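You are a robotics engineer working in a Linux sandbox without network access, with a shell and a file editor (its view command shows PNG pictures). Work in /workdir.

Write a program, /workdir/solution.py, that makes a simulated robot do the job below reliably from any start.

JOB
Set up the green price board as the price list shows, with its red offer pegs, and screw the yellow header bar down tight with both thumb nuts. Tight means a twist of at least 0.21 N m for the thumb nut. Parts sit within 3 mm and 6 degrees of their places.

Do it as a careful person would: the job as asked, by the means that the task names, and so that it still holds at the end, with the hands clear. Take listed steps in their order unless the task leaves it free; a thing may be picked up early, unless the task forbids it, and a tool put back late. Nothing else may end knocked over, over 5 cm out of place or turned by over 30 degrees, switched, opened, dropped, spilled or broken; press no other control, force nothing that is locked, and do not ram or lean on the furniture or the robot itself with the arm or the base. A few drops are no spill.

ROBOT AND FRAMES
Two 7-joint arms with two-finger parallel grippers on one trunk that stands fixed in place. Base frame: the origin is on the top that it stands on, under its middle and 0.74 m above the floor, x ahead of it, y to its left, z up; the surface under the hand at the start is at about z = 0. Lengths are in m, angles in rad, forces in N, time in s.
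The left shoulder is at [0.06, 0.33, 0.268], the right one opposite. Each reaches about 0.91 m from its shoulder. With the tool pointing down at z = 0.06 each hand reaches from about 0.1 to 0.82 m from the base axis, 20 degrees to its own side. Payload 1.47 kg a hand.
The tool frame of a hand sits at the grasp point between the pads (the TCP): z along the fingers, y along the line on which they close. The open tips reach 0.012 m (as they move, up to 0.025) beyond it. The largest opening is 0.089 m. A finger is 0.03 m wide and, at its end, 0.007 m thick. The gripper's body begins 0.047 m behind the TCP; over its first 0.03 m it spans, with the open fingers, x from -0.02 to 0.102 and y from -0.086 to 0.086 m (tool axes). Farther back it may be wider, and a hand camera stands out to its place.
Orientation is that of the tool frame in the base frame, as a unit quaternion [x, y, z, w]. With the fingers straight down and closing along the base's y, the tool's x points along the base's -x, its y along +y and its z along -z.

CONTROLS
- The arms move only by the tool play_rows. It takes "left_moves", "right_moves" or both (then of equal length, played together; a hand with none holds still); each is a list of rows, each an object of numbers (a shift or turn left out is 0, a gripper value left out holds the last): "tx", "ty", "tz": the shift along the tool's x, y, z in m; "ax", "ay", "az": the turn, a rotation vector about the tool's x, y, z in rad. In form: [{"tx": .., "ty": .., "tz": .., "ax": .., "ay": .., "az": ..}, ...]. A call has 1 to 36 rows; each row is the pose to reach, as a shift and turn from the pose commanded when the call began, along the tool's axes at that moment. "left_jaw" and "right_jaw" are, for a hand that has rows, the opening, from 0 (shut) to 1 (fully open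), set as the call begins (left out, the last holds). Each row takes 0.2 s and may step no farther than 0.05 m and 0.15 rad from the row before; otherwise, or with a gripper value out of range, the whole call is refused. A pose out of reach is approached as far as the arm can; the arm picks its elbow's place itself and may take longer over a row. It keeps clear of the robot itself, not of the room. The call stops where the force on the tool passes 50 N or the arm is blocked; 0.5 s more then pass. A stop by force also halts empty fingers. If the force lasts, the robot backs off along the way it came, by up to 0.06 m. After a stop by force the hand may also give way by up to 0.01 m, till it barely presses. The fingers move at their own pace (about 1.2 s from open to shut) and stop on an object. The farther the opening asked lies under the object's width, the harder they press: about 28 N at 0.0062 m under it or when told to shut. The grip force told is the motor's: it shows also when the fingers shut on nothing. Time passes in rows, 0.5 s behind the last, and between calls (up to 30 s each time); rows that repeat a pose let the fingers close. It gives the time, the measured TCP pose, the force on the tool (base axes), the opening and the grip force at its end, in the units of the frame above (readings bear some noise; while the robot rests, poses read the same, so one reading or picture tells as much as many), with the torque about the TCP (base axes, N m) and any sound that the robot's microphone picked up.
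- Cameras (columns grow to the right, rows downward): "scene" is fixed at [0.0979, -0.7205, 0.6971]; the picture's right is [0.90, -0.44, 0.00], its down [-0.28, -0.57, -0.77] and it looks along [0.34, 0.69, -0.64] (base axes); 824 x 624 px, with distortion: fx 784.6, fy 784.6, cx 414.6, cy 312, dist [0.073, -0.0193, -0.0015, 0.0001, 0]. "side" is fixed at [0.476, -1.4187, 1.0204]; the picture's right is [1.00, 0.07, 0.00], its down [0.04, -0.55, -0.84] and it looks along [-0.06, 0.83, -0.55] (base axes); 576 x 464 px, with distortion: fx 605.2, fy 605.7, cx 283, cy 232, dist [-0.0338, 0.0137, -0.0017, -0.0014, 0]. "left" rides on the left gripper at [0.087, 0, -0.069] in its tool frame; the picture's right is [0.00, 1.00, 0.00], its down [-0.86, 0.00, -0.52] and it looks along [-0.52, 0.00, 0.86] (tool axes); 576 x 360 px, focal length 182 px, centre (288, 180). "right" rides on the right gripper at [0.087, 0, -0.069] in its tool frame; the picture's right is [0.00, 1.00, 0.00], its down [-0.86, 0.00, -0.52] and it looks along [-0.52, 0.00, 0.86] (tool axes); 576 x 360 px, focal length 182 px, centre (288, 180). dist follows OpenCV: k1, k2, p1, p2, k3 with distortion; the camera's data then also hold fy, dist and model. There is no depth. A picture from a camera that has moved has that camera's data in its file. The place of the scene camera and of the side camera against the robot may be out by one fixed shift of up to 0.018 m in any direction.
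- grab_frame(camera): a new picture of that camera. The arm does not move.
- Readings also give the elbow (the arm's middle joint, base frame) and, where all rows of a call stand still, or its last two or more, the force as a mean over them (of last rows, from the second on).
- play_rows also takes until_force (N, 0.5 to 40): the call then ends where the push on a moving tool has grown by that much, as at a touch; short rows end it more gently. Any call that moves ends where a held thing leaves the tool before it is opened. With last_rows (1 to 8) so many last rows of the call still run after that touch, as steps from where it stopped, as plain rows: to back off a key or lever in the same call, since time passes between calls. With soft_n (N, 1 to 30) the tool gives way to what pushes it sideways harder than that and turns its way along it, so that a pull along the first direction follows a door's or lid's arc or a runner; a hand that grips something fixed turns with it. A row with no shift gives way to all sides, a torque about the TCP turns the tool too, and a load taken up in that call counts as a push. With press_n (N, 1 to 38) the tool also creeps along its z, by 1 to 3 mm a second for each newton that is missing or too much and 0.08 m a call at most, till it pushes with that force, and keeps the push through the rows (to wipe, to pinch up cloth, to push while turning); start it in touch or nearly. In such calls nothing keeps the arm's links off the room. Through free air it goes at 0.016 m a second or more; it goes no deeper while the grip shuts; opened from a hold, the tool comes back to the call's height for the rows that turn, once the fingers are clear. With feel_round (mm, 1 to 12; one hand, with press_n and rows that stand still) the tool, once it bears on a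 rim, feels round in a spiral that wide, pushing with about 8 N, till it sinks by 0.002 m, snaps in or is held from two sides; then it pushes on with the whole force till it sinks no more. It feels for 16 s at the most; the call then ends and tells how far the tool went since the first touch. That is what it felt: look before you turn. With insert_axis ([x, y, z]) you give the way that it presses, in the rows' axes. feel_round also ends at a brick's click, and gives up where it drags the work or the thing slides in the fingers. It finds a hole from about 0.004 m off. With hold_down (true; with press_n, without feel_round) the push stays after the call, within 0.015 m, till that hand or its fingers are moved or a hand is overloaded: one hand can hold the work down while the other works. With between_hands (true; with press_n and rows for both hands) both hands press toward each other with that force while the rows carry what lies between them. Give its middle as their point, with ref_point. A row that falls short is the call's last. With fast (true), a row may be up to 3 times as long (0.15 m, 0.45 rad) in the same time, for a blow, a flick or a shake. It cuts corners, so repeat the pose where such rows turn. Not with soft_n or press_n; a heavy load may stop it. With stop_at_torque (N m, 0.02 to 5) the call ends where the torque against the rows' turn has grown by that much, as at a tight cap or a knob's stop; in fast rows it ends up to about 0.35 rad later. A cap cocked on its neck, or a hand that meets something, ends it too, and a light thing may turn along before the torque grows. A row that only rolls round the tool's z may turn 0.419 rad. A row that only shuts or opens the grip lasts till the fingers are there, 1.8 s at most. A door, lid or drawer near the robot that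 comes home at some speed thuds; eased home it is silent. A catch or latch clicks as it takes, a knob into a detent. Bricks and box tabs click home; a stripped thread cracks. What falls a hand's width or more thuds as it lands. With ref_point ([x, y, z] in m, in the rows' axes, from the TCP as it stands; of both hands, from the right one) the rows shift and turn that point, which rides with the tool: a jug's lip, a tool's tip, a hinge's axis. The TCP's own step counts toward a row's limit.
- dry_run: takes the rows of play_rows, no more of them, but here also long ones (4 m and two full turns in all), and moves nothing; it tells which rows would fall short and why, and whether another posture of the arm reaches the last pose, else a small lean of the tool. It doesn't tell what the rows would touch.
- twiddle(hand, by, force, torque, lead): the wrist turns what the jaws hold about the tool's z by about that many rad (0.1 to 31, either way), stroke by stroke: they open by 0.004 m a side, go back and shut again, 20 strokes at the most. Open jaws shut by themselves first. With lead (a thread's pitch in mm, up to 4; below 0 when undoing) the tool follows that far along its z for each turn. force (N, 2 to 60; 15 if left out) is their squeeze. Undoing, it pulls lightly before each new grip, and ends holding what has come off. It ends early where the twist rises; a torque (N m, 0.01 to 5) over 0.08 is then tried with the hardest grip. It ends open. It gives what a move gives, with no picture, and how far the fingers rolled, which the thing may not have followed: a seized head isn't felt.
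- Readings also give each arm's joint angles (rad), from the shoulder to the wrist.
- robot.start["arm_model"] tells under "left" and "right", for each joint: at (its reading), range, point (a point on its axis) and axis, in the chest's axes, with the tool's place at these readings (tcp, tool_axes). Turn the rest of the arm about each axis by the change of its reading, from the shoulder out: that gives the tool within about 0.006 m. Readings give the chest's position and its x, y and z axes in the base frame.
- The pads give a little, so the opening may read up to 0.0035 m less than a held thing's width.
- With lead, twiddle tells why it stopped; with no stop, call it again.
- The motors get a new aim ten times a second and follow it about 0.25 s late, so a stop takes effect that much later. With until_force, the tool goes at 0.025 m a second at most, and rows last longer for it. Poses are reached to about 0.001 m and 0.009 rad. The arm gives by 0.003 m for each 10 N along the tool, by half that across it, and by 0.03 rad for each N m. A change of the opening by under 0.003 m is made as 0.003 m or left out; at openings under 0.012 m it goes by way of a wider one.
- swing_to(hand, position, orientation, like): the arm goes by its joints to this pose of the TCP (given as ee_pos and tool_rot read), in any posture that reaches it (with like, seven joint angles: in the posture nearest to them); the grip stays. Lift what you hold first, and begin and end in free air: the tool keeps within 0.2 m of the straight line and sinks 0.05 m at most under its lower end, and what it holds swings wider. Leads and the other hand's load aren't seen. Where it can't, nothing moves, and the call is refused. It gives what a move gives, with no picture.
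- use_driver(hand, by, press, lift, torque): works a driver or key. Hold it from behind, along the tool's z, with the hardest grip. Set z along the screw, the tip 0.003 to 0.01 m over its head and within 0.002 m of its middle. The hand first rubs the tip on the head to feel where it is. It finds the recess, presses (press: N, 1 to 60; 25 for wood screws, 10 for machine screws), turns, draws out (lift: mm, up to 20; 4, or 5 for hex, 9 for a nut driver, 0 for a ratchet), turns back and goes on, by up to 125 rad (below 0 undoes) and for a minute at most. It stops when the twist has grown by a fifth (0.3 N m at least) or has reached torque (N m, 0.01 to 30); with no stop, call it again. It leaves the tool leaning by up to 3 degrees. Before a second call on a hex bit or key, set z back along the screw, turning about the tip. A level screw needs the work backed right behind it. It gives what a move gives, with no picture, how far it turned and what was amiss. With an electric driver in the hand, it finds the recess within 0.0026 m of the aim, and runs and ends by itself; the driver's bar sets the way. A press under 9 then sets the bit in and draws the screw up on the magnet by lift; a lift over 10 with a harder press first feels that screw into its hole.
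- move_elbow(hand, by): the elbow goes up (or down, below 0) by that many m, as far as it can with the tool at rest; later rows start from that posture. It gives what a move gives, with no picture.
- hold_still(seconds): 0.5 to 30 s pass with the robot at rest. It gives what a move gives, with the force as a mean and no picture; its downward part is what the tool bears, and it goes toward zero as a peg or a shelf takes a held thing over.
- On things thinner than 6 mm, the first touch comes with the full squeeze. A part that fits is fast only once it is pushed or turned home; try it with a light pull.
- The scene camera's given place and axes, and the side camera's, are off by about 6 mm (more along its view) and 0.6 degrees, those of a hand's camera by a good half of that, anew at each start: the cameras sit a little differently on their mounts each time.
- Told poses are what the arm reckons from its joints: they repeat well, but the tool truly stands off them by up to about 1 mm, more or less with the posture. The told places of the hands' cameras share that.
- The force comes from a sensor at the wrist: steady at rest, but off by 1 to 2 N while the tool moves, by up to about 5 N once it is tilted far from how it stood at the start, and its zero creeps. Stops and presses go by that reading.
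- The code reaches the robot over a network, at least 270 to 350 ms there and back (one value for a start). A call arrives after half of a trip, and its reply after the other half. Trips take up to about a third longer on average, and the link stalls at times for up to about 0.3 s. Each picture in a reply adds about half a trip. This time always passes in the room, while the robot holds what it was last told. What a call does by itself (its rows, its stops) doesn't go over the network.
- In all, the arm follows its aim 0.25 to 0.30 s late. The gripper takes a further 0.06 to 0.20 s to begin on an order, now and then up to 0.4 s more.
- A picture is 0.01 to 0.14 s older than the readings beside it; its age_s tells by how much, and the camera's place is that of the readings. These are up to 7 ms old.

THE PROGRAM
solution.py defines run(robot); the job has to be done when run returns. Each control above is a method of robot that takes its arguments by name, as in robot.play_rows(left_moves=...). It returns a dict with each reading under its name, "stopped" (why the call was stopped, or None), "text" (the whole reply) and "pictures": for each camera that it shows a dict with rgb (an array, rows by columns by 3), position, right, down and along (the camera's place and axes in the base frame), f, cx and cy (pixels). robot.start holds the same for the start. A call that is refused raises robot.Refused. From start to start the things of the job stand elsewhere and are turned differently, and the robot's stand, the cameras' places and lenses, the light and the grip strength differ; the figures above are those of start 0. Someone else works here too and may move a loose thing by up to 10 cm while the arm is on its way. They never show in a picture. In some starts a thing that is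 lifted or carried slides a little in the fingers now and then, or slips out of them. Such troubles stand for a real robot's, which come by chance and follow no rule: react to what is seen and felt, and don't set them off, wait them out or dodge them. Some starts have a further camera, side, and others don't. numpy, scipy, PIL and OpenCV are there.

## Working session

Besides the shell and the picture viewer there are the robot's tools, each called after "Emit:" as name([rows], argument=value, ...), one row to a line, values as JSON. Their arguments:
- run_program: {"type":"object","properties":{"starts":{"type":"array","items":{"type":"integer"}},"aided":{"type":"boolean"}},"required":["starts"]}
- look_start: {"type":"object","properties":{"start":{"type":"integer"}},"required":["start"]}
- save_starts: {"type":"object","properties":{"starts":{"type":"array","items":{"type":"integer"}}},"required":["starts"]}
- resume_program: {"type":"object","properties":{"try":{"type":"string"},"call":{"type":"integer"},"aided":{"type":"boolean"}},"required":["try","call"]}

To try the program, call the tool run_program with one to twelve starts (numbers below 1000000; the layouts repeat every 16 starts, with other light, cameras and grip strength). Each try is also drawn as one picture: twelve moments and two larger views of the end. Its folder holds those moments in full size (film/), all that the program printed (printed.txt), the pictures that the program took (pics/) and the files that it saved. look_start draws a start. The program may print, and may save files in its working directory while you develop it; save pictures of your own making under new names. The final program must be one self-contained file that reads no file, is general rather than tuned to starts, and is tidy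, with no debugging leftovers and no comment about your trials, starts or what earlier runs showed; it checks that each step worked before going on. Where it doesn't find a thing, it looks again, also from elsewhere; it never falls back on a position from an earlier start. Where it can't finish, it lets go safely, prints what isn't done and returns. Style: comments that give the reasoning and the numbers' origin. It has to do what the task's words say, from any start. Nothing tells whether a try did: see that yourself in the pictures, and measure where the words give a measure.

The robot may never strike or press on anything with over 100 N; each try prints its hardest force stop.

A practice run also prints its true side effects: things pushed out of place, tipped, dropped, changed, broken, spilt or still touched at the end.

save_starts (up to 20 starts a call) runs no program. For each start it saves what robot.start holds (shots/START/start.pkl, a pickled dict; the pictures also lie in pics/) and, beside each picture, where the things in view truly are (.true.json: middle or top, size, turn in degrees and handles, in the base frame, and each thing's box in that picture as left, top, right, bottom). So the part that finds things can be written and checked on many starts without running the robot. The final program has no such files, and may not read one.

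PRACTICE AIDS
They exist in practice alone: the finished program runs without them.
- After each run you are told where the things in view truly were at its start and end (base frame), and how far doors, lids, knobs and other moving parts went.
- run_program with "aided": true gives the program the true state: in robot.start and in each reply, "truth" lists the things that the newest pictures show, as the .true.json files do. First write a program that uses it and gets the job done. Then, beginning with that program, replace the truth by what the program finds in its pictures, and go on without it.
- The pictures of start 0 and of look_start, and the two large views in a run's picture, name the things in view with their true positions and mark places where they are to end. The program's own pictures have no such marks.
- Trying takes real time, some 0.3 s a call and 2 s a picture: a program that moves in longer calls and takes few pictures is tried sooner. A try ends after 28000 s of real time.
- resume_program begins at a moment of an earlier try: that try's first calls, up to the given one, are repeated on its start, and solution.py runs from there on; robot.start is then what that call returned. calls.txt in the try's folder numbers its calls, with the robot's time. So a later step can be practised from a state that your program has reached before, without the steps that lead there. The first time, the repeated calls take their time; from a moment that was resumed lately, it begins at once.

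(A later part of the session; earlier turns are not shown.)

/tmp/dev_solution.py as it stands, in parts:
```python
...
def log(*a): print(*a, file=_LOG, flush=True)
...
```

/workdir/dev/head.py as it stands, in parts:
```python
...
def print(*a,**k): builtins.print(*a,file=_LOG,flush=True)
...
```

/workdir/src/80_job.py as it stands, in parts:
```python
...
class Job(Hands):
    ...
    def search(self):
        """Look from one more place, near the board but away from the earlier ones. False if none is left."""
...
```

View /workdir/runs/038_start64/film.png

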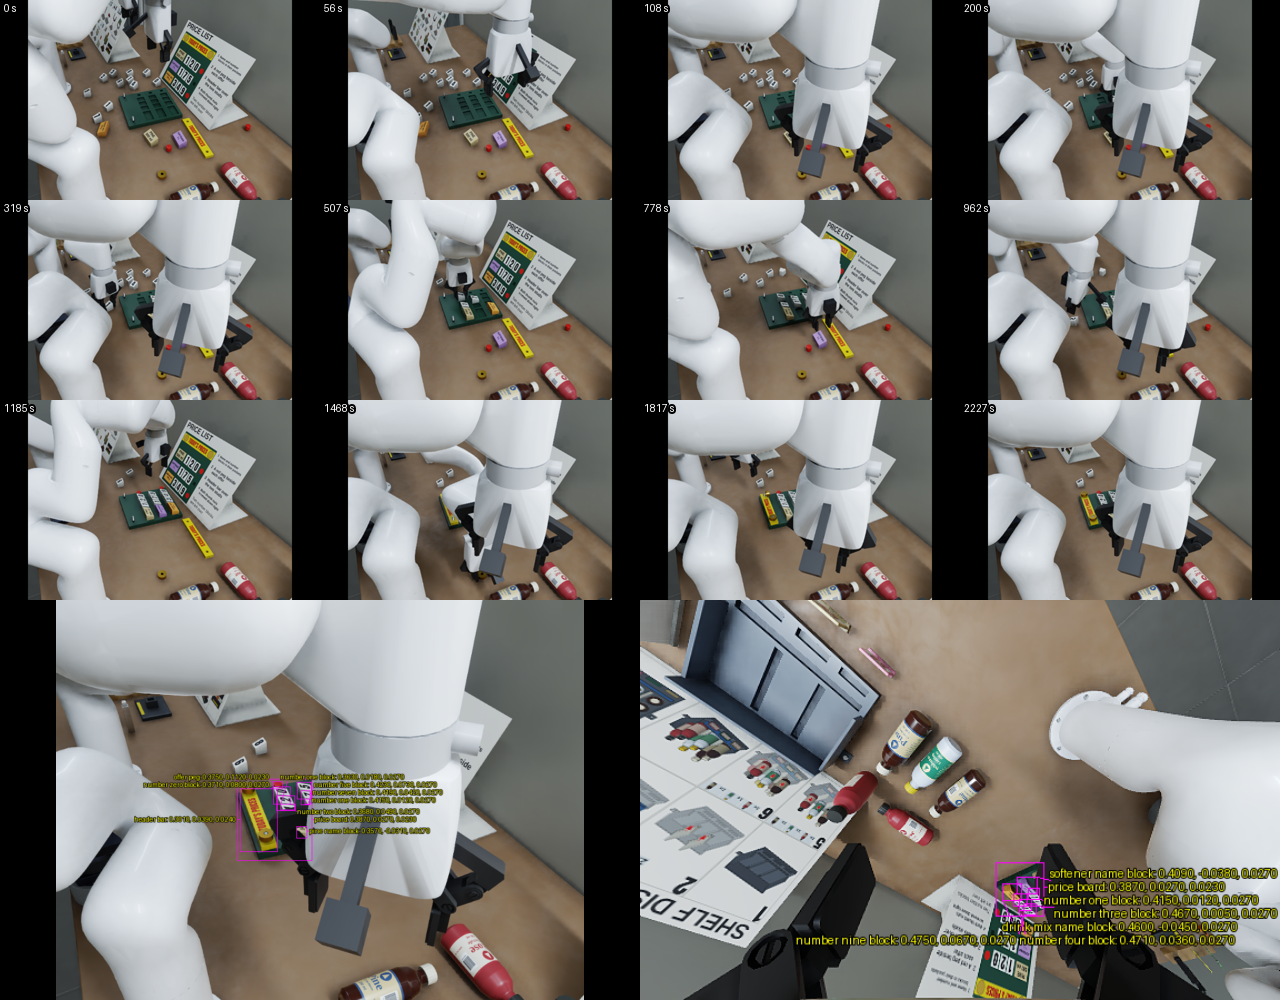

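```bash
cd /workdir; grep -v -E "no route|crowded|dry run|TWIST|twist|stroke |in hand|press|grip 0|board \[|close look True" runs/038_start71/log.txt | cut -c1-230 | head -60; python - <<'E'
import glob,re
v=[]
for f in sorted(glob.glob('/workdir/runs/0[23]*/log.txt')):
    cur=None
    for l in open(f):
        m=re.search(r'plan (\w+)',l)
        if m: cur=m.group(1)
        m=re.match(r'.*  press \[([^\]]*)\]',l)
        if m and cur=='nut': v.append(-float(m.group(1).split(',')[2]))
print(len(v),sorted(v))
E
```

```text
#0#1#2#3#4#5#6#7#8calibrate right 3 [398.2, -87.2, 0.0, -85.1] 0.91 [4.1 4.9 4.5] [ 8.8 -6.4 -2.3]
#9#10#11calibrate left 3 [397.9, -87.3, -0.0, -85.3] 0.89 [-4.  -1.5 -4. ] [-6.2 -1.3 -0.2]
list p120ps175d349p [528.6, -79.2, 1.5, -89.9] ['0', '1', '1', '2', '3', '4', '5', '6', '7', '8', '9', 'bar', 'nut', 'nut', 'peg', 'peg', 'pine', 'softener'] []
#12search right [160.   0. 200.] ['0', '1', '1', '2', '3', '4', '5', '6', '7', '8', '9', 'bar', 'nut', 'nut', 'peg', 'peg', 'pine', 'softener']
#13search left [560. 320. 200.] ['0', '1', '1', '2', '3', '4', '5', '6', '7', '8', '9', 'bar', 'nut', 'nut', 'peg', 'peg', 'pine', 'softener']
#14search left [480. 240. 200.] ['0', '1', '1', '2', '3', '4', '5', '6', '7', '8', '9', 'bar', 'nut', 'nut', 'peg', 'peg', 'pine', 'softener']
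#15search left [240. 480. 200.] ['0', '1', '1', '2', '3', '4', '5', '6', '7', '8', '9', 'bar', 'nut', 'nut', 'peg', 'peg', 'pine', 'softener']
plan 9 left [176.7, 122.9, 0.0, -55.9] grip [0.0, 0.0, 35.0, 180.0] -1.00 to [50.0, -82.0, 11.0, -0.0] 1.6 t 234.3 
  stopped stopped in row 2 (left hand): it sank and bears again, or is held from two sides; the commanded pose is now the measured one
  feel [-1.3, -0.2, 0.1, 0.3] [ 0.1 -1.7 -1.1]
plan 3 left [315.2, 230.7, 0.0, -103.9] grip [0.0, 0.0, 35.0, 180.0] -1.00 to [-12.0, -82.0, 11.0, -0.0] 2.3 t 276.1 
TROUBLE Trouble the fingers did not close on the 3 [313.8, 229.3, 100.5, 77.0]
#19#20#21#22#23hunt 3 [314.1 228.8   0. ] 5 0.86 [347.1, 280.8, 0.0, -100.2] [-0.  0.  1.] True
  confirm 1 0.64 56 [418.6, 135.3, 0.0, -96.2]
  confirm 4 0.49 73 [370.1, 64.8, 0.0, -102.3]
plan 7 left [221.5, 65.4, 0.0, -125.5] grip [0.0, 0.0, 35.0, 180.0] -1.00 to [19.0, -30.0, 11.0, -0.0] 1.9 t 341.0 
plan 1 left [317.9, 93.4, 0.0, -82.2] grip [0.0, 0.0, 35.0, 180.0] -1.00 to [-12.0, -30.0, 11.0, -0.0] 2.2 t 379.8 
plan 3 left [346.9, 281.6, 0.0, -99.3] grip [0.0, 0.0, 35.0, 180.0] -1.00 to [-12.0, -82.0, 11.0, -0.0] 2.4 t 407.5 
#28  confirm 1 0.34 67 [419.1, 137.6, 0.0, -94.5]
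  feel [-3.0, 0.2, 0.3, -0.4] [ 2.4 -1.2 -8.2]
#30#31#32#33hunt 1 [419.1 137.6   0. ] 4 0.82 [417.7, 136.0, 0.0, -95.0] [-0.  0.  1.] True
plan 4 left [370.8, 65.1, 0.0, -100.1] grip [0.0, 0.0, 35.0, 180.0] -1.00 to [19.0, -82.0, 11.0, -0.0] 2.0 t 475.2 
plan pine left [325.7, -255.3, 0.0, -82.3] grip [0.0, 0.0, 35.0, 180.0] -1.00 to [-62.0, 22.0, 11.0, -0.0] 2.7 t 513.9 
plan 0 left [475.3, 91.7, 0.0, -88.7] grip [0.0, 0.0, 35.0, 180.0] -1.00 to [50.0, 22.0, 11.0, -0.0] 3.4 t 540.4 
  stopped stopped in row 2 (left hand): it sank and bears again, or is held from two sides; the commanded pose is now the measured one
  feel [-1.1, -0.1, -0.0, -0.1] [-0.3 -0.8 -1.3]
plan 1 left [416.8, 137.2, 0.0, -92.9] grip [0.0, 0.0, 35.0, 180.0] -1.00 to [-12.0, 22.0, 11.0, -0.0] 6.8 t 585.3 
plan 5 left [469.2, 138.8, 0.0, -95.1] grip [0.0, 0.0, 35.0, 180.0] -1.00 to [50.0, -30.0, 11.0, -0.0] 6.8 t 617.9 
  stopped stopped in row 2 (left hand): it sank and bears again, or is held from two sides; the commanded pose is now the measured one
  feel [-1.2, -0.5, 0.1, 0.2] [-0.1 -1.9 -0.9]
plan softener left [462.4, -251.0, 0.0, -96.4] grip [0.0, 0.0, 35.0, 180.0] -1.00 to [-62.0, -30.0, 11.0, -0.0] 19.9 t 655.4 
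plan 2 left [144.7, 183.5, 0.0, -86.3] grip [5.4, -0.0, 33.1, 180.0] -0.97 to [332.0, 62.0, 0.0, -45.0] 1.5 t 694.1 SHIFT 1.0>1.0
  set down [-0.2, -0.2, -0.1, -0.2]
plan 2 left [332.0, 62.0, 0.0, -45.0] grip [0.0, 0.0, 35.0, 180.0] -1.00 to [19.0, 22.0, 11.0, -0.0] 1.5 t 722.8 
TROUBLE Trouble the drink mix stands nowhere on the table [420.6, -104.3, 108.4, 94.1]
#49#50#51#52hunt drink mix [398.1 -87.    0. ] 4 0.45 [270.6, -258.7, 16.2, 51.8] [ 0.2 -1.   0.2] False
hunt drink mix [598.1 -87.    0. ] 0 0.00 [598.1, -87.0, 0.0, -85.7] [-0.  0.  1.] False
#53#54#55#56hunt drink mix [498.1  86.2   0. ] 4 0.00 [498.1, 86.2, 0.0, -85.7] [-0.  0.  1.] True
#57#58#59#60#61#62hunt drink mix [298.1  86.2   0. ] 6 0.52 [250.8, -183.8, 66.0, -116.1] [ 0.6  0.3 -0.8] True
#63#64#65#66#67#68hunt drink mix [ 258.4 -177.1    0. ] 8 0.00 [250.8, -183.8, 66.0, -116.1] [ 0.6  0.3 -0.8] True
  confirm nut 0.61 57 [209.8, -2.4, -0.0, 0.0]
plan drink mix right [251.2, -265.5, 0.0, -57.4] grip [0.0, 4.6, 30.1, -90.0] -0.97 to [332.0, 62.0, 0.0, -45.0] 1.3 t 918.5 SHIFT 1.0>1.0
  set down [0.4, 0.1, -0.2, 0.2]
plan drink mix right [332.0, 62.0, 0.0, -45.0] grip [0.0, 0.0, 35.0, -0.0] -1.00 to [-62.0, -82.0, 11.0, -0.0] 2.0 t 958.7 
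  check 9 s0.94 n141 d1.7 9 0.98
  check 7 s0.83 n170 d2.1 7 0.99
  check 1 s0.84 n230 d2.5 1 0.99
  check 3 s0.92 n231 d2.0 3 0.99
  check 4 s0.89 n170 d1.9 4 0.98
  check pine s0.89 n352 d1.9 pine 0.96
  check 0 s0.89 n179 d1.6 0 0.97
  check 1 s0.88 n231 d2.3 1 0.99
  check 5 s0.85 n165 d2.0 5 0.97
  check softener s0.90 n352 d1.8 softener 0.95
  check 2 s0.90 n176 d1.9 2 0.99
  check drink mix s0.95 n334 d1.7 drink mix 0.95
plan peg right [326.9, -324.7, -0.0, -0.0] grip [0.0, 0.0, 34.6, 180.0] -1.00 to [83.0, 22.0, 11.0, -0.0] 2.1 t 1006.3 
plan peg right [234.6, -137.7, -0.0, 0.0] grip [0.0, 0.0, 34.6, -120.0] -1.00 to [83.0, -82.0, 11.0, -60.0] 2.3 t 1041.0 
#78  confirm nut 0.54 56 [210.9, -2.3, -0.0, 0.0]
#80#81#82#83#84hunt nut [210.9  -2.3   0. ] 5 0.85 [209.3, -1.8, 0.0, -0.0] [0. 0. 1.] True
62 [-1.4, -1.2, -0.5, -0.4, -0.3, -0.3, -0.3, -0.3, -0.3, -0.3, -0.3, -0.2, -0.2, -0.2, -0.2, -0.2, -0.2, -0.2, -0.2, -0.1, -0.1, -0.1, -0.1, -0.1, -0.1, -0.1, -0.1, -0.1, -0.1, -0.1, -0.1, 0.0, 0.0, 0.0, -0.0, 0.0, 0.0, 0.0, 0.0, -0.0, -0.0, 0.0, -0.0, 0.1, 0.1, 0.1, 0.1, 0.1, 0.2, 0.3, 0.8, 0.9, 1.5, 2.2, 2.4, 2.6, 3.4, 7.2, 7.4, 7.4, 7.4, 7.6]
```

```bash
cd /workdir; ls; ls src dev exp; wc -l src/*; diff -r src dev/src_bak_0650 && echo same
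```

```text
dev
exp
pics
runs
shots
solution.py
src
start0
view
dev:
art.py
art.txt
build.py
drops.py
ed.py
explib.py
explib2.py
faces.pkl
faces.py
fall_all.sh
geo.py
head.py
hold.pkl
kin.py
layouts.pkl
lib.py
m2.py
m3.py
m4.py
m5.py
m_board.py
m_parts.py
meas.py
mk_resume.py
plot_layouts.py
sheet.py
showpics.py
src_bak_0141
src_bak_0430
src_bak_0650
t_bar.py
t_cases.py
t_det.py
t_det2.py
t_dims.py
t_fall.py
t_fg.py
t_fit58.py
t_flip.py
t_hit.py
t_hold.py
t_hold2.py
t_hue.py
t_layouts.py
t_lid.py
t_list.py
t_name.py
t_nut.py
t_peg.py
t_phys.py
t_plan.py
t_plan2.py
t_q6.py
t_survey.py
t_synth.py
t_tent.py
t_wall.py
t_zoom.py
tail.py
v.py
z.py
z2.py
z3.py

exp:
budget.py
drag.py
drops.py
flip.py
gather.py
probe2.py
probe_body.py
r_twist.py
settle.py
state.py
window.py

src:
10_geometry.py
20_things.py
30_view.py
35_prints.py
40_find.py
45_fallen.py
50_arm.py
60_room.py
70_hands.py
80_job.py
   121 src/10_geometry.py
   198 src/20_things.py
   208 src/30_view.py
    91 src/35_prints.py
   152 src/40_find.py
   170 src/45_fallen.py
   220 src/50_arm.py
   209 src/60_room.py
   406 src/70_hands.py
   484 src/80_job.py
  2259 total
same
```

```bash
cd /workdir; cat src/70_hands*
```

```text
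# --------------------------------------------------------------------------------------
# Grips
# --------------------------------------------------------------------------------------

# pose is the tool's in the part's frame; flaw counts against it when grips are compared.
Grip = namedtuple("Grip", "pose width flaw")

HOVER = 0.065  # lifts a held part's foot 2 cm above the studs and all that is on the board
SPARE = 0.008  # the fingers come down this much wider than a part, and let go by as much
LEEWAY = 0.001  # a plan keeps this much room at least, which a closer look may use up
MOST_DROP = 0.005  # leaning fingers may reach lower than the part, which is then let go this high at most

# The twists (N m) to try for, one after the other. The first has a wide margin over the 0.21 that
# are asked for, but a weak grip slips over the nut's corners from about 0.25 on.
TWISTS = (0.30, 0.27, 0.24, 0.22)


def behind_tips(width):
    """From the fingertips back to the TCP."""
    return frame((0, 0, -tip_reach(width)))


def placing_grips(shape):
    """Upright grips that fit between the rows, the fingertips 3 mm above the board at the end."""
    tips, width = {PEG: 9.5, NUT: 5.0, BAR: 3.2}.get(shape, 10.2) * MM, shape.size[1]
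    yaws = (0, np.pi) if shape in LETTERING else np.arange(12) * np.pi / 6
    return [Grip(tool_pose(0, 0, tips, yaw) @ behind_tips(width), width, 0) for yaw in yaws]


def bar_grips(sides, alongs):
    """Grips across the bar at some places along it, from its print (side 0), its back (2) or an edge."""
    for side, along, yaw in itertools.product(sides, alongs, (0, np.pi)):
        turned, width = frame(BAR.middle, (side * np.pi / 2, 0, 0)), BAR.size[1 + side % 2]
        yield Grip(turned @ tool_pose(along, 0, -2.5 * MM, yaw) @ behind_tips(width), width, 30 * abs(along))


def from_above(pose, grips):
    return [grip for grip in grips if (pose @ grip.pose)[2, 2] < -0.7]


def rolled(shape, rest, pose):
    """A way to rest, in which a round part is turned about its axis till a tool pose is on top."""
    return rest if shape in LETTERING else rest @ flat(0, 0, 0, -np.arctan2(pose[1, 2], pose[0, 2]))


def shifting_grips(thing, rest, room):
    """Grips, leaning ones too, that suit both the way a part lies and the way it is to rest."""
    shape, boxes = thing.shape, [box for box in room.boxes(thing) if distance_to(box, thing.middle()) < 0.16]
    # Heights on the part's axis, for fingers from above and from below, and how far (mm) past
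    # them the fingertips may go. A round head is squeezed out unless 4 mm of its axis are gripped.
    if shape is BAR:
        yield from from_above(rest, from_above(thing.pose, bar_grips((1, 3), (0, -0.035, 0.035))))
        cores, depths, steps = [6 * MM] * 2, (4, 2, 0), 2
    elif shape in LETTERING:
        cores, depths, steps = [13 * MM] * 2, (4, 1, -2, -5, -8), 4
    else:
        cores, depths, steps = (shape.size[2] - 4 * MM, shape.neck + 4 * MM), (6, 4, 2, 1, 0), 12
    # The bar can be gripped across only, but anywhere along it; and to get a finger in between
    # it and the price list, the hand has to lean sideways.
    alongs, leans = ((0, -0.035, 0.035, -0.065, 0.065, -0.09, 0.09), (0, -0.12, 0.12)) if shape is BAR else ([0], [0])
    for along, yaw, tilt, lean in itertools.product(alongs, np.arange(steps) * 2 * np.pi / steps,
                                                    np.arange(24) * np.pi / 12, leans):
        centred = tool_pose(along, 0, cores[int(np.cos(tilt) < 0)], yaw, tilt)
        width = np.abs(centred[:2, 1]) @ shape.size[:2] if shape in LETTERING else shape.size[0]
        resting = rolled(shape, rest, centred)
        slants = np.array([thing.pose[2, :3], resting[2, :3]]) @ centred[:3, :3]
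        if (np.abs(slants[:, 1]) < (0.75, 0.05)).all() and slants[:, 2].max() < -0.4:
            hand = np.vstack([hand_points(width), hand_points(width + SPARE)])
            grips = []
            for x, depth in itertools.product(range(-10, 11, 2), depths):
                pose = frame(centred[:3, 3], (lean, 0, 0)) @ frame(turn=turn_of(centred))
                pose = pose @ frame((x * MM, 0, depth * MM)) @ behind_tips(width)
                drop = max(0, 1.5 * MM - place(resting @ pose, hand)[:, 2].min())
                flaw = 0.1 * abs(x) + 0.2 * (depths[0] - depth) + drop / MM + 30 * abs(along) + 15 * abs(lean)
                if drop < MOST_DROP and place(thing.pose @ pose, hand)[:, 2].min() > 2 * MM:
                    grips.append(Grip(pose, width, flaw))
            yield from itertools.islice((grip for grip in sorted(grips, key=lambda each: each.flaw)
                                         if room.clearance(place(thing.pose @ grip.pose, hand), boxes) > 0.5 * MM), 1)


def off_table(pose, width):
    """A pose at which to let go, raised a little if the fingers would else touch the table."""
    return lifted(pose, np.clip(1.5 * MM - place(pose, hand_points(width))[:, 2].min(), 0, MOST_DROP))


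def clear_of(pose):
    """The pose from which the tool comes to a grasp: back along the fingers, and HOVER higher."""
    back = pose @ frame((0, 0, -0.04))
    return lifted(back, pose[2, 3] + HOVER - back[2, 3])


# --------------------------------------------------------------------------------------
# Looking, picking up, putting in and screwing down
# --------------------------------------------------------------------------------------

class Hands:
    """The two arms at work in the room, one at a time."""

    def __init__(self, robot):
        self.arms = [Arm(robot, "left"), Arm(robot, "right")]
        self.room = Room(self.arms)
        self.active = None

    def use(self, arm):
        if self.active is not None and (self.active is not arm or arm.twisted()):
            self.park(self.active)
        self.active = arm

    def park(self, arm):
        """High up beside its own shoulder, where it is out of the other arm's way."""
        while not any(self.go(arm, tool_pose(x, arm.sign * 0.5, 0.35, -arm.sign * np.pi / 4)) for x in (0.23, 0.28)):
            if not arm.trail:
                raise Trouble(f"the {arm.side} arm found no way out")
            way = arm.trail.pop()[::-1]
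            arm.follow(np.vstack([line(arm.aim, way[0]), way]))
        if arm.twisted():
            arm.untwist()
        arm.resting, arm.trail = arm.joints(), []
        if arm is self.active:
            self.active = None

    def go(self, arm, goal, opening=None):
        """Travel through free air. False if there is no way."""
        if opening is not None and opening < arm.read("opening") - 0.01:
            arm.set_opening(opening)
        span = max(opening or 0, arm.read("opening"))
        poses = next(filter(arm.can_follow, itertools.islice(self.room.clear_routes(arm, goal, span), 5)), None)
        if poses is None:
            log("  no route", arm.side, xyz(arm.aim), xyz(goal))  #DBG
            return False
        # Where the pictures have not shown the air to be free, the hand feels its way.
        crowded = [self.room.judge(arm, pose[None], span, arm.held)[1] > 0 for pose in poses]
        if any(crowded): log("  crowded", sum(crowded), len(crowded))  #DBG
        for wary, stretch in itertools.groupby(zip(crowded, poses), key=lambda each: each[0]):
            way = np.array([arm.aim] + [pose for _, pose in stretch])
            if not arm.follow(way[1:], opening=opening, **{"until_force": 10} if wary else {}):
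                arm.follow(way[:length(way[:, :3, 3] - arm.aim[:3, 3]).argmin() + 1][::-1])
                raise Blocked(f"the {arm.side} arm did not get through")
            arm.trail.append(way)
        if arm.raise_elbow():
            arm.move(goal)
        return True

    def look(self, arm):
        view = arm.look()
        keep(self, arm, view)  #DBG
        return view

    def look_from(self, arm, poses):
        """A picture from the first of the poses that is in the clear; or None."""
        for pose in poses:
            room, crowding = self.room.judge(arm, pose[None], FULL_OPENING)
            if room > 0.008 and crowding == 0:
                self.use(arm)
                if self.go(arm, pose, FULL_OPENING):
                    return self.look(arm)

    def arms_for(self, point):
        """Both arms, the one first that has a point nearer to the middle of its reach."""
        return sorted(self.arms, key=lambda arm: abs(length(arm.base - point[:2]) - 0.4) - 0.1 * (arm is self.active))

    def look_round(self, point, arms=None):
        """Pictures of a point from up to six sides, about 30 degrees off the vertical."""
        views = {}
        for arm in arms or self.arms_for(point):
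            for k in (k for k in range(6) if not views.get(k)):
                bearing = k * np.pi / 3
                x, y, _ = point + 0.09 * np.array([np.cos(bearing), np.sin(bearing), 0])
                views[k] = self.look_from(arm, [tool_pose(x, y, z, bearing + turn) for z in ((0.13, 0.17)[k % 2], 0.22)
                                                for turn in (np.pi / 2, -np.pi / 2, np.pi)])
            if sum(map(bool, views.values())) >= 4:
                break
        return list(filter(None, views.values()))

    def refit_board(self, views, held=None):
        """The board slides under a few newtons, so it is measured anew before each use."""
        room = self.room
        blockers = room.blockers() + [thing.box() for thing in room.loose + [held] if thing]
        masks = [view.open_pixels(blockers) for view in views]
        for reaches in ((3, 2, 1.2), (20, 12, 8, 5, 3, 2, 1.2)):
            found = fit(views, masks, BOARD, room.board, ON_TABLE, reaches)
            if found.count < 25 and len(views) == 1:
                return  # too little of it shows to know better
            # With its posture, the arm's reckoning of the camera is out by a mm or two and 0.006 rad.
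            # The board is level, so where it seems not to be, the camera is put right.
            seemings = [fit([view], [mask], BOARD, found.pose, (MM,) * 3 + (0.005,) * 3, (2, 1.2))
                        for view, mask in zip(views, masks)]
            log("  board", xyz(inv(room.board) @ found.pose), "%.2f" % found.support, found.count, ["%.2f" % each.support for each in seemings])  #DBG
            if sum(each.count * (each.support - 0.65) for each in seemings) > 0:
                room.board = found.pose
                for view, seeming in zip(views, seemings):
                    view.seat(inv(view.tool) @ room.board @ inv(seeming.pose) @ view.camera)
                return
        raise BoardTrouble("the board is not where it was")

    def close_on(self, arm, grasp, width):
        """Come down to a grasp and shut the fingers; if they find no such width, back off again."""
        found = arm.move(grasp, until_force=8) and arm.set_opening(0)
        log("  grip", found, xyz(inv(grasp) @ arm.measured()))  #DBG
        # The pads give by up to 3.5 mm.
        if -3.5 * MM < found - width < 2 * MM:
            return True
        arm.set_opening(max(width, found) + SPARE)
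        arm.move(clear_of(grasp))
        return False

    def pick(self, arm, thing, grip):
        """Take a part that has just been seen from above, and lift it."""
        grasp = thing.pose @ grip.pose
        way = line(clear_of(grasp), grasp)
        if self.room.judge(arm, way, grip.width + SPARE, ignore=thing)[0] < -LEEWAY or not arm.can_follow(way):
            raise Blocked(f"the fingers do not fit round the {thing.label}")
        arm.move(way[0])
        self.room.loose.remove(thing)
        if not self.close_on(arm, grasp, grip.width):
            self.room.lost.append(thing)
            raise Trouble(f"the fingers did not close on the {thing.label}")
        # The pads centre the part between them and square it up, but leave the rest as it was.
        held = inv(grip.pose)
        held[[0, 2], 3] = (inv(arm.measured()) @ thing.pose)[[0, 2], 3]
        arm.take_up(Thing(thing.label, thing.shape, held))
        arm.move(clear_of(grasp))

    def measure_hold(self, arm, view):
        """Find the part between the pads, where it may have slid or swung."""
        held, tips = arm.held.carried(view.tool), view.tool @ inv(behind_tips(view.opening))
        # The camera looks between the fingers, so they hide nothing of what they hold.
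        masks = [view.open_pixels()]
        view.paint(masks[0], hull_of(held.box(), 10 * MM))

        def best_fit(shifts, slides, swings, freedom):
            starts = [tips @ frame((x, 0, z), (0, swing, 0)) @ inv(tips) @ held.pose
                      for x, z, swing in box_corners(shifts, slides, swings)]
            best = max((fit([view], masks, held.shape, pose, freedom, (4, 3, 2, 1.2), axes=view.tool[:3, :3])
                        for pose in starts), key=lambda each: each.support)
            if len(shifts) > 1:
                # Judged by its size alone, a part shows 1 % farther from the camera than it is.
                best.pose[:3, 3] += 0.01 * (view.eye - best.pose[:3, 3])
            return best

        # One picture tells depth and tilt poorly, so a slide or a swing is believed only if it is
        # plain, or if the part would else have had to move sideways. A knob's outline fits many
        # poses; but it is held on its axis, so all it can do is slide straight down.
        found = fit([view], masks, held.shape, held.pose, freedom_of(held.shape), (3, 2, 1.2))
        doubt = 0.08 if gap(found.pose, held.pose)[0] < 1.5 * MM else -0.1
        if isinstance(held.shape, Knob):
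            slid = swung = best_fit([0], (0, 0.003, 0.006), [0], (1e-6, 0.001, 0.01) + FIXED[3:])
        else:
            slid, swung = (best_fit((-0.005, 0, 0.005), (0, 0.005, 0.01), swings,
                                    (0.01, 0.001, 0.01, 0.003, give, 0.01))
                           for swings, give in (([0], 0.01), ((-0.3, -0.15, 0.15, 0.3), 0.2)))
        log("  in hand", *[x for f in (found, slid, swung) for x in ((inv(view.tool) @ f.pose - arm.held.pose)[:3, 3] * 1000, "%.1f" % ((turn_of(f.pose @ inv(held.pose)) @ view.tool[:3, :3])[1] * 57.3), "%.2f |" % f.support)])  #DBG
        slide, tilted = held.pose[2, 3] - slid.pose[2, 3], swung.pose[:3, 2] @ held.pose[:3, 2] < np.cos(0.05)
        if tilted and swung.support > max(found.support, slid.support) + 0.15:
            log("  SWUNG")  #DBG
            found = swung
        elif slid.support > found.support + doubt and (1.2 * MM < slide < 7.5 * MM or found.support < 0.5):
            log("  SLID")  #DBG
            found = slid
        if found.support < 0.5:
            raise Trouble(f"the {held.label} is not in the hand as it should be")
        arm.held.pose = inv(view.tool) @ found.pose

    def hover(self, arm, spot):
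        """Bring the held part above a spot on the board; returns the tool's pose that puts it there."""
        def goal():
            return self.room.board @ spot @ inv(arm.held.pose)

        if not self.go(arm, lifted(goal(), HOVER + 0.005 - spot[2, 3])):
            raise Trouble(f"there is no way to the place of the {arm.held.label}")
        view = self.look(arm)
        self.refit_board([view], arm.held.carried(view.tool))
        self.measure_hold(arm, view)
        if self.room.judge(arm, lifted(goal(), MM)[None], view.opening)[0] < -LEEWAY:
            raise Trouble(f"the fingers do not fit at the place of the {arm.held.label}")
        # Seen aslant, the pockets' rims show 0.6 mm nearer to the camera than the parts feel them.
        return goal() @ frame((-0.6 * MM, 0, 0))

    def lower(self, arm, goal, margin):
        """Go down until something is touched, slowly from a margin above the goal on."""
        above = lifted(goal, margin)
        arm.follow(np.vstack([line(arm.aim, above), line(above, lifted(goal, -2 * MM), 3 * MM)]), until_force=4)

    def insert(self, arm, slot, spot):
        """Put the held part into its slot, and feel that it is all the way down."""
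        rim = slot.entry - spot[2, 3]
        for _ in range(3):
            goal = self.hover(arm, spot)
            self.lower(arm, goal, rim + 6 * MM)
            arm.stay(5, press_n=6)
            log("  press", xyz(inv(goal) @ arm.measured()), np.array(arm.read("force")) @ goal[:3, :3])  #DBG
            for feel in (2, 3, None):
                height = arm.measured()[2, 3] - goal[2, 3]
                if height < slot.slack:
                    return
                if height > rim + 5 * MM:
                    raise BoardTrouble(f"something is in the way of the {slot.label}")
                if feel:
                    arm.stay(2, press_n=8, feel_round=feel)
                    log("  feel", xyz(inv(goal) @ arm.measured()), np.array(arm.read("force")) @ goal[:3, :3])  #DBG
            arm.move(lifted(arm.aim, rim + 0.02 - height))
        raise BoardTrouble(f"the {slot.label} does not go into its place")

    def let_go(self, arm):
        arm.held = None
        arm.set_opening(arm.read("opening") + SPARE)
        arm.move(clear_of(arm.aim))

    def set_down(self, arm, pose, anyhow=False):
        """Stand or lay the held part on the table. False if there is no way there."""
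        goal = off_table(pose @ inv(arm.held.pose), arm.read("opening"))
        if not self.go(arm, clear_of(goal)):
            return False
        self.lower(arm, goal, 0.012)
        log("  set down", xyz(inv(goal) @ arm.measured()))  #DBG
        # An early touch means that something stands there, or that the part is not held as thought.
        thing = Thing(arm.held.label, arm.held.shape, squared(arm.held.shape, pose), seen_from=1.0)
        early = arm.measured()[2, 3] - goal[2, 3] > 6 * MM
        if early and not anyhow:
            self.room.bumps.append(Box(thing.box().pose, thing.box().half + 0.02))
            arm.move(clear_of(goal))
            return False
        (self.room.lost if early else self.room.loose).append(thing)
        self.let_go(arm)
        return True

    def pass_on(self, giver, taker, pose, grip):
        """Hold a part out at a pose in the air, for the other hand to take. False if there is no way there."""
        if not self.go(giver, pose @ inv(giver.held.pose)):
            return False
        giver.resting = giver.joints()
        grasp, back = giver.measured() @ giver.held.pose @ grip.pose, frame((0, 0, -0.08))
        taken = (self.go(taker, grasp @ back, grip.width + 3 * SPARE) and taker.can_follow(line(taker.aim, grasp))
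                 and taker.move(grasp, until_force=6) and abs(taker.set_opening(0) - grip.width) < 3.5 * MM)
        log("  passed", taken, taker.read("opening"), taker.read("force"), taker.read("ft_torque"), xyz(inv(grasp) @ taker.measured()), taker.reading["stopped"], giver.joints(), taker.joints())  #DBG
        if taken:
            taker.take_up(Thing(giver.held.label, giver.held.shape, inv(grip.pose)))
            giver.held, taker.resting = None, taker.joints()
        empty, self.active = (giver, taker) if taken else (taker, giver)
        empty.set_opening(empty.read("opening") + 2 * SPARE)
        empty.move(empty.aim @ back)
        self.park(empty)
        if not taken:
            raise Trouble(f"the {taker.side} hand could not take over")
        return True

    def stroke_range(self, arm):
        """How far the tool can roll from where it is, back (below 0) and forth."""
        ends = []
        for way in (-0.15, 0.15):
            poses = np.array([arm.aim @ flat(0, 0, 0, way * k) for k in range(1, 22)])
            count = next((k for k, pose in enumerate(poses)
                          if self.room.judge(arm, pose[None], NUT.size[0] + SPARE)[0] < 0
                          or abs(arm.joints()[6] + arm.roll_sense() * way * (k + 1)) > 2.8), len(poses))
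            while count and not arm.can_follow(poses[:count]):
                count = max(0, count - 3)
            ends.append(way * count)
        return ends

    def screw_down(self, arm):
        """Turn the nut between the open fingers down its stud, stroke by stroke, and tighten it."""
        home = arm.aim
        back, forth = self.stroke_range(arm)
        log("  strokes", back, forth)  #DBG
        if forth - back < 1.2:
            raise Trouble("there is no room to turn the nut")

        def regrip():
            """Wind back and grip anew; returns the sensor's reading of no twist."""
            arm.set_opening(NUT.size[0] + SPARE)
            arm.roll(-((yaw_of(home) - yaw_of(arm.aim) - back + 0.3) % (2 * np.pi) - 0.3))
            arm.move(tool_pose(*home[:3, 3], yaw_of(arm.aim)))
            zero = arm.read("ft_torque")[2]
            if abs(arm.set_opening(0) - NUT.size[0]) > 4 * MM:
                raise Trouble("the nut is not between the fingers")
            return zero

        def twist_up_to(wanted):
            """Turn by small steps over two of the nut's twelve corners; returns the greatest twist."""
            zero, most = regrip(), 0
            twists = []  #DBG
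            for _ in range(30):
                arm.roll(0.04)
                most = max(most, arm.read("ft_torque")[2] - zero)
                twists.append(round(arm.read("ft_torque")[2] - zero, 2))  #DBG
                if most >= wanted:
                    break
            log("  tight" if most >= wanted else "  not tight", wanted, twists, xyz(arm.measured()))  #DBG
            return most

        # The nut has 7.5 mm to go, six turns of the usual 1.25 mm thread. The hand follows it with
        # a light push, and turns slowly because a stop takes effect 0.25 s late.
        wanted = list(TWISTS)
        for _ in range(int(9 * 2 * np.pi / (forth - back)) + 2 + len(TWISTS)):
            regrip()
            free = arm.roll(forth - back, 0.12, press_n=2, stop_at_torque=0.12)
            log("  stroke", xyz(arm.measured()), arm.read("ft_torque"), arm.read("opening"), arm.read("finger_force"))  #DBG
            twist = 0 if free else twist_up_to(wanted[0])
            if twist >= wanted[0]:
                print(f"A thumb nut is tightened to {twist:.2f} N m.")
                return
            if twist > 0.18:
                wanted = wanted[1:] or wanted
        raise Trouble("the nut does not come tight")
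```

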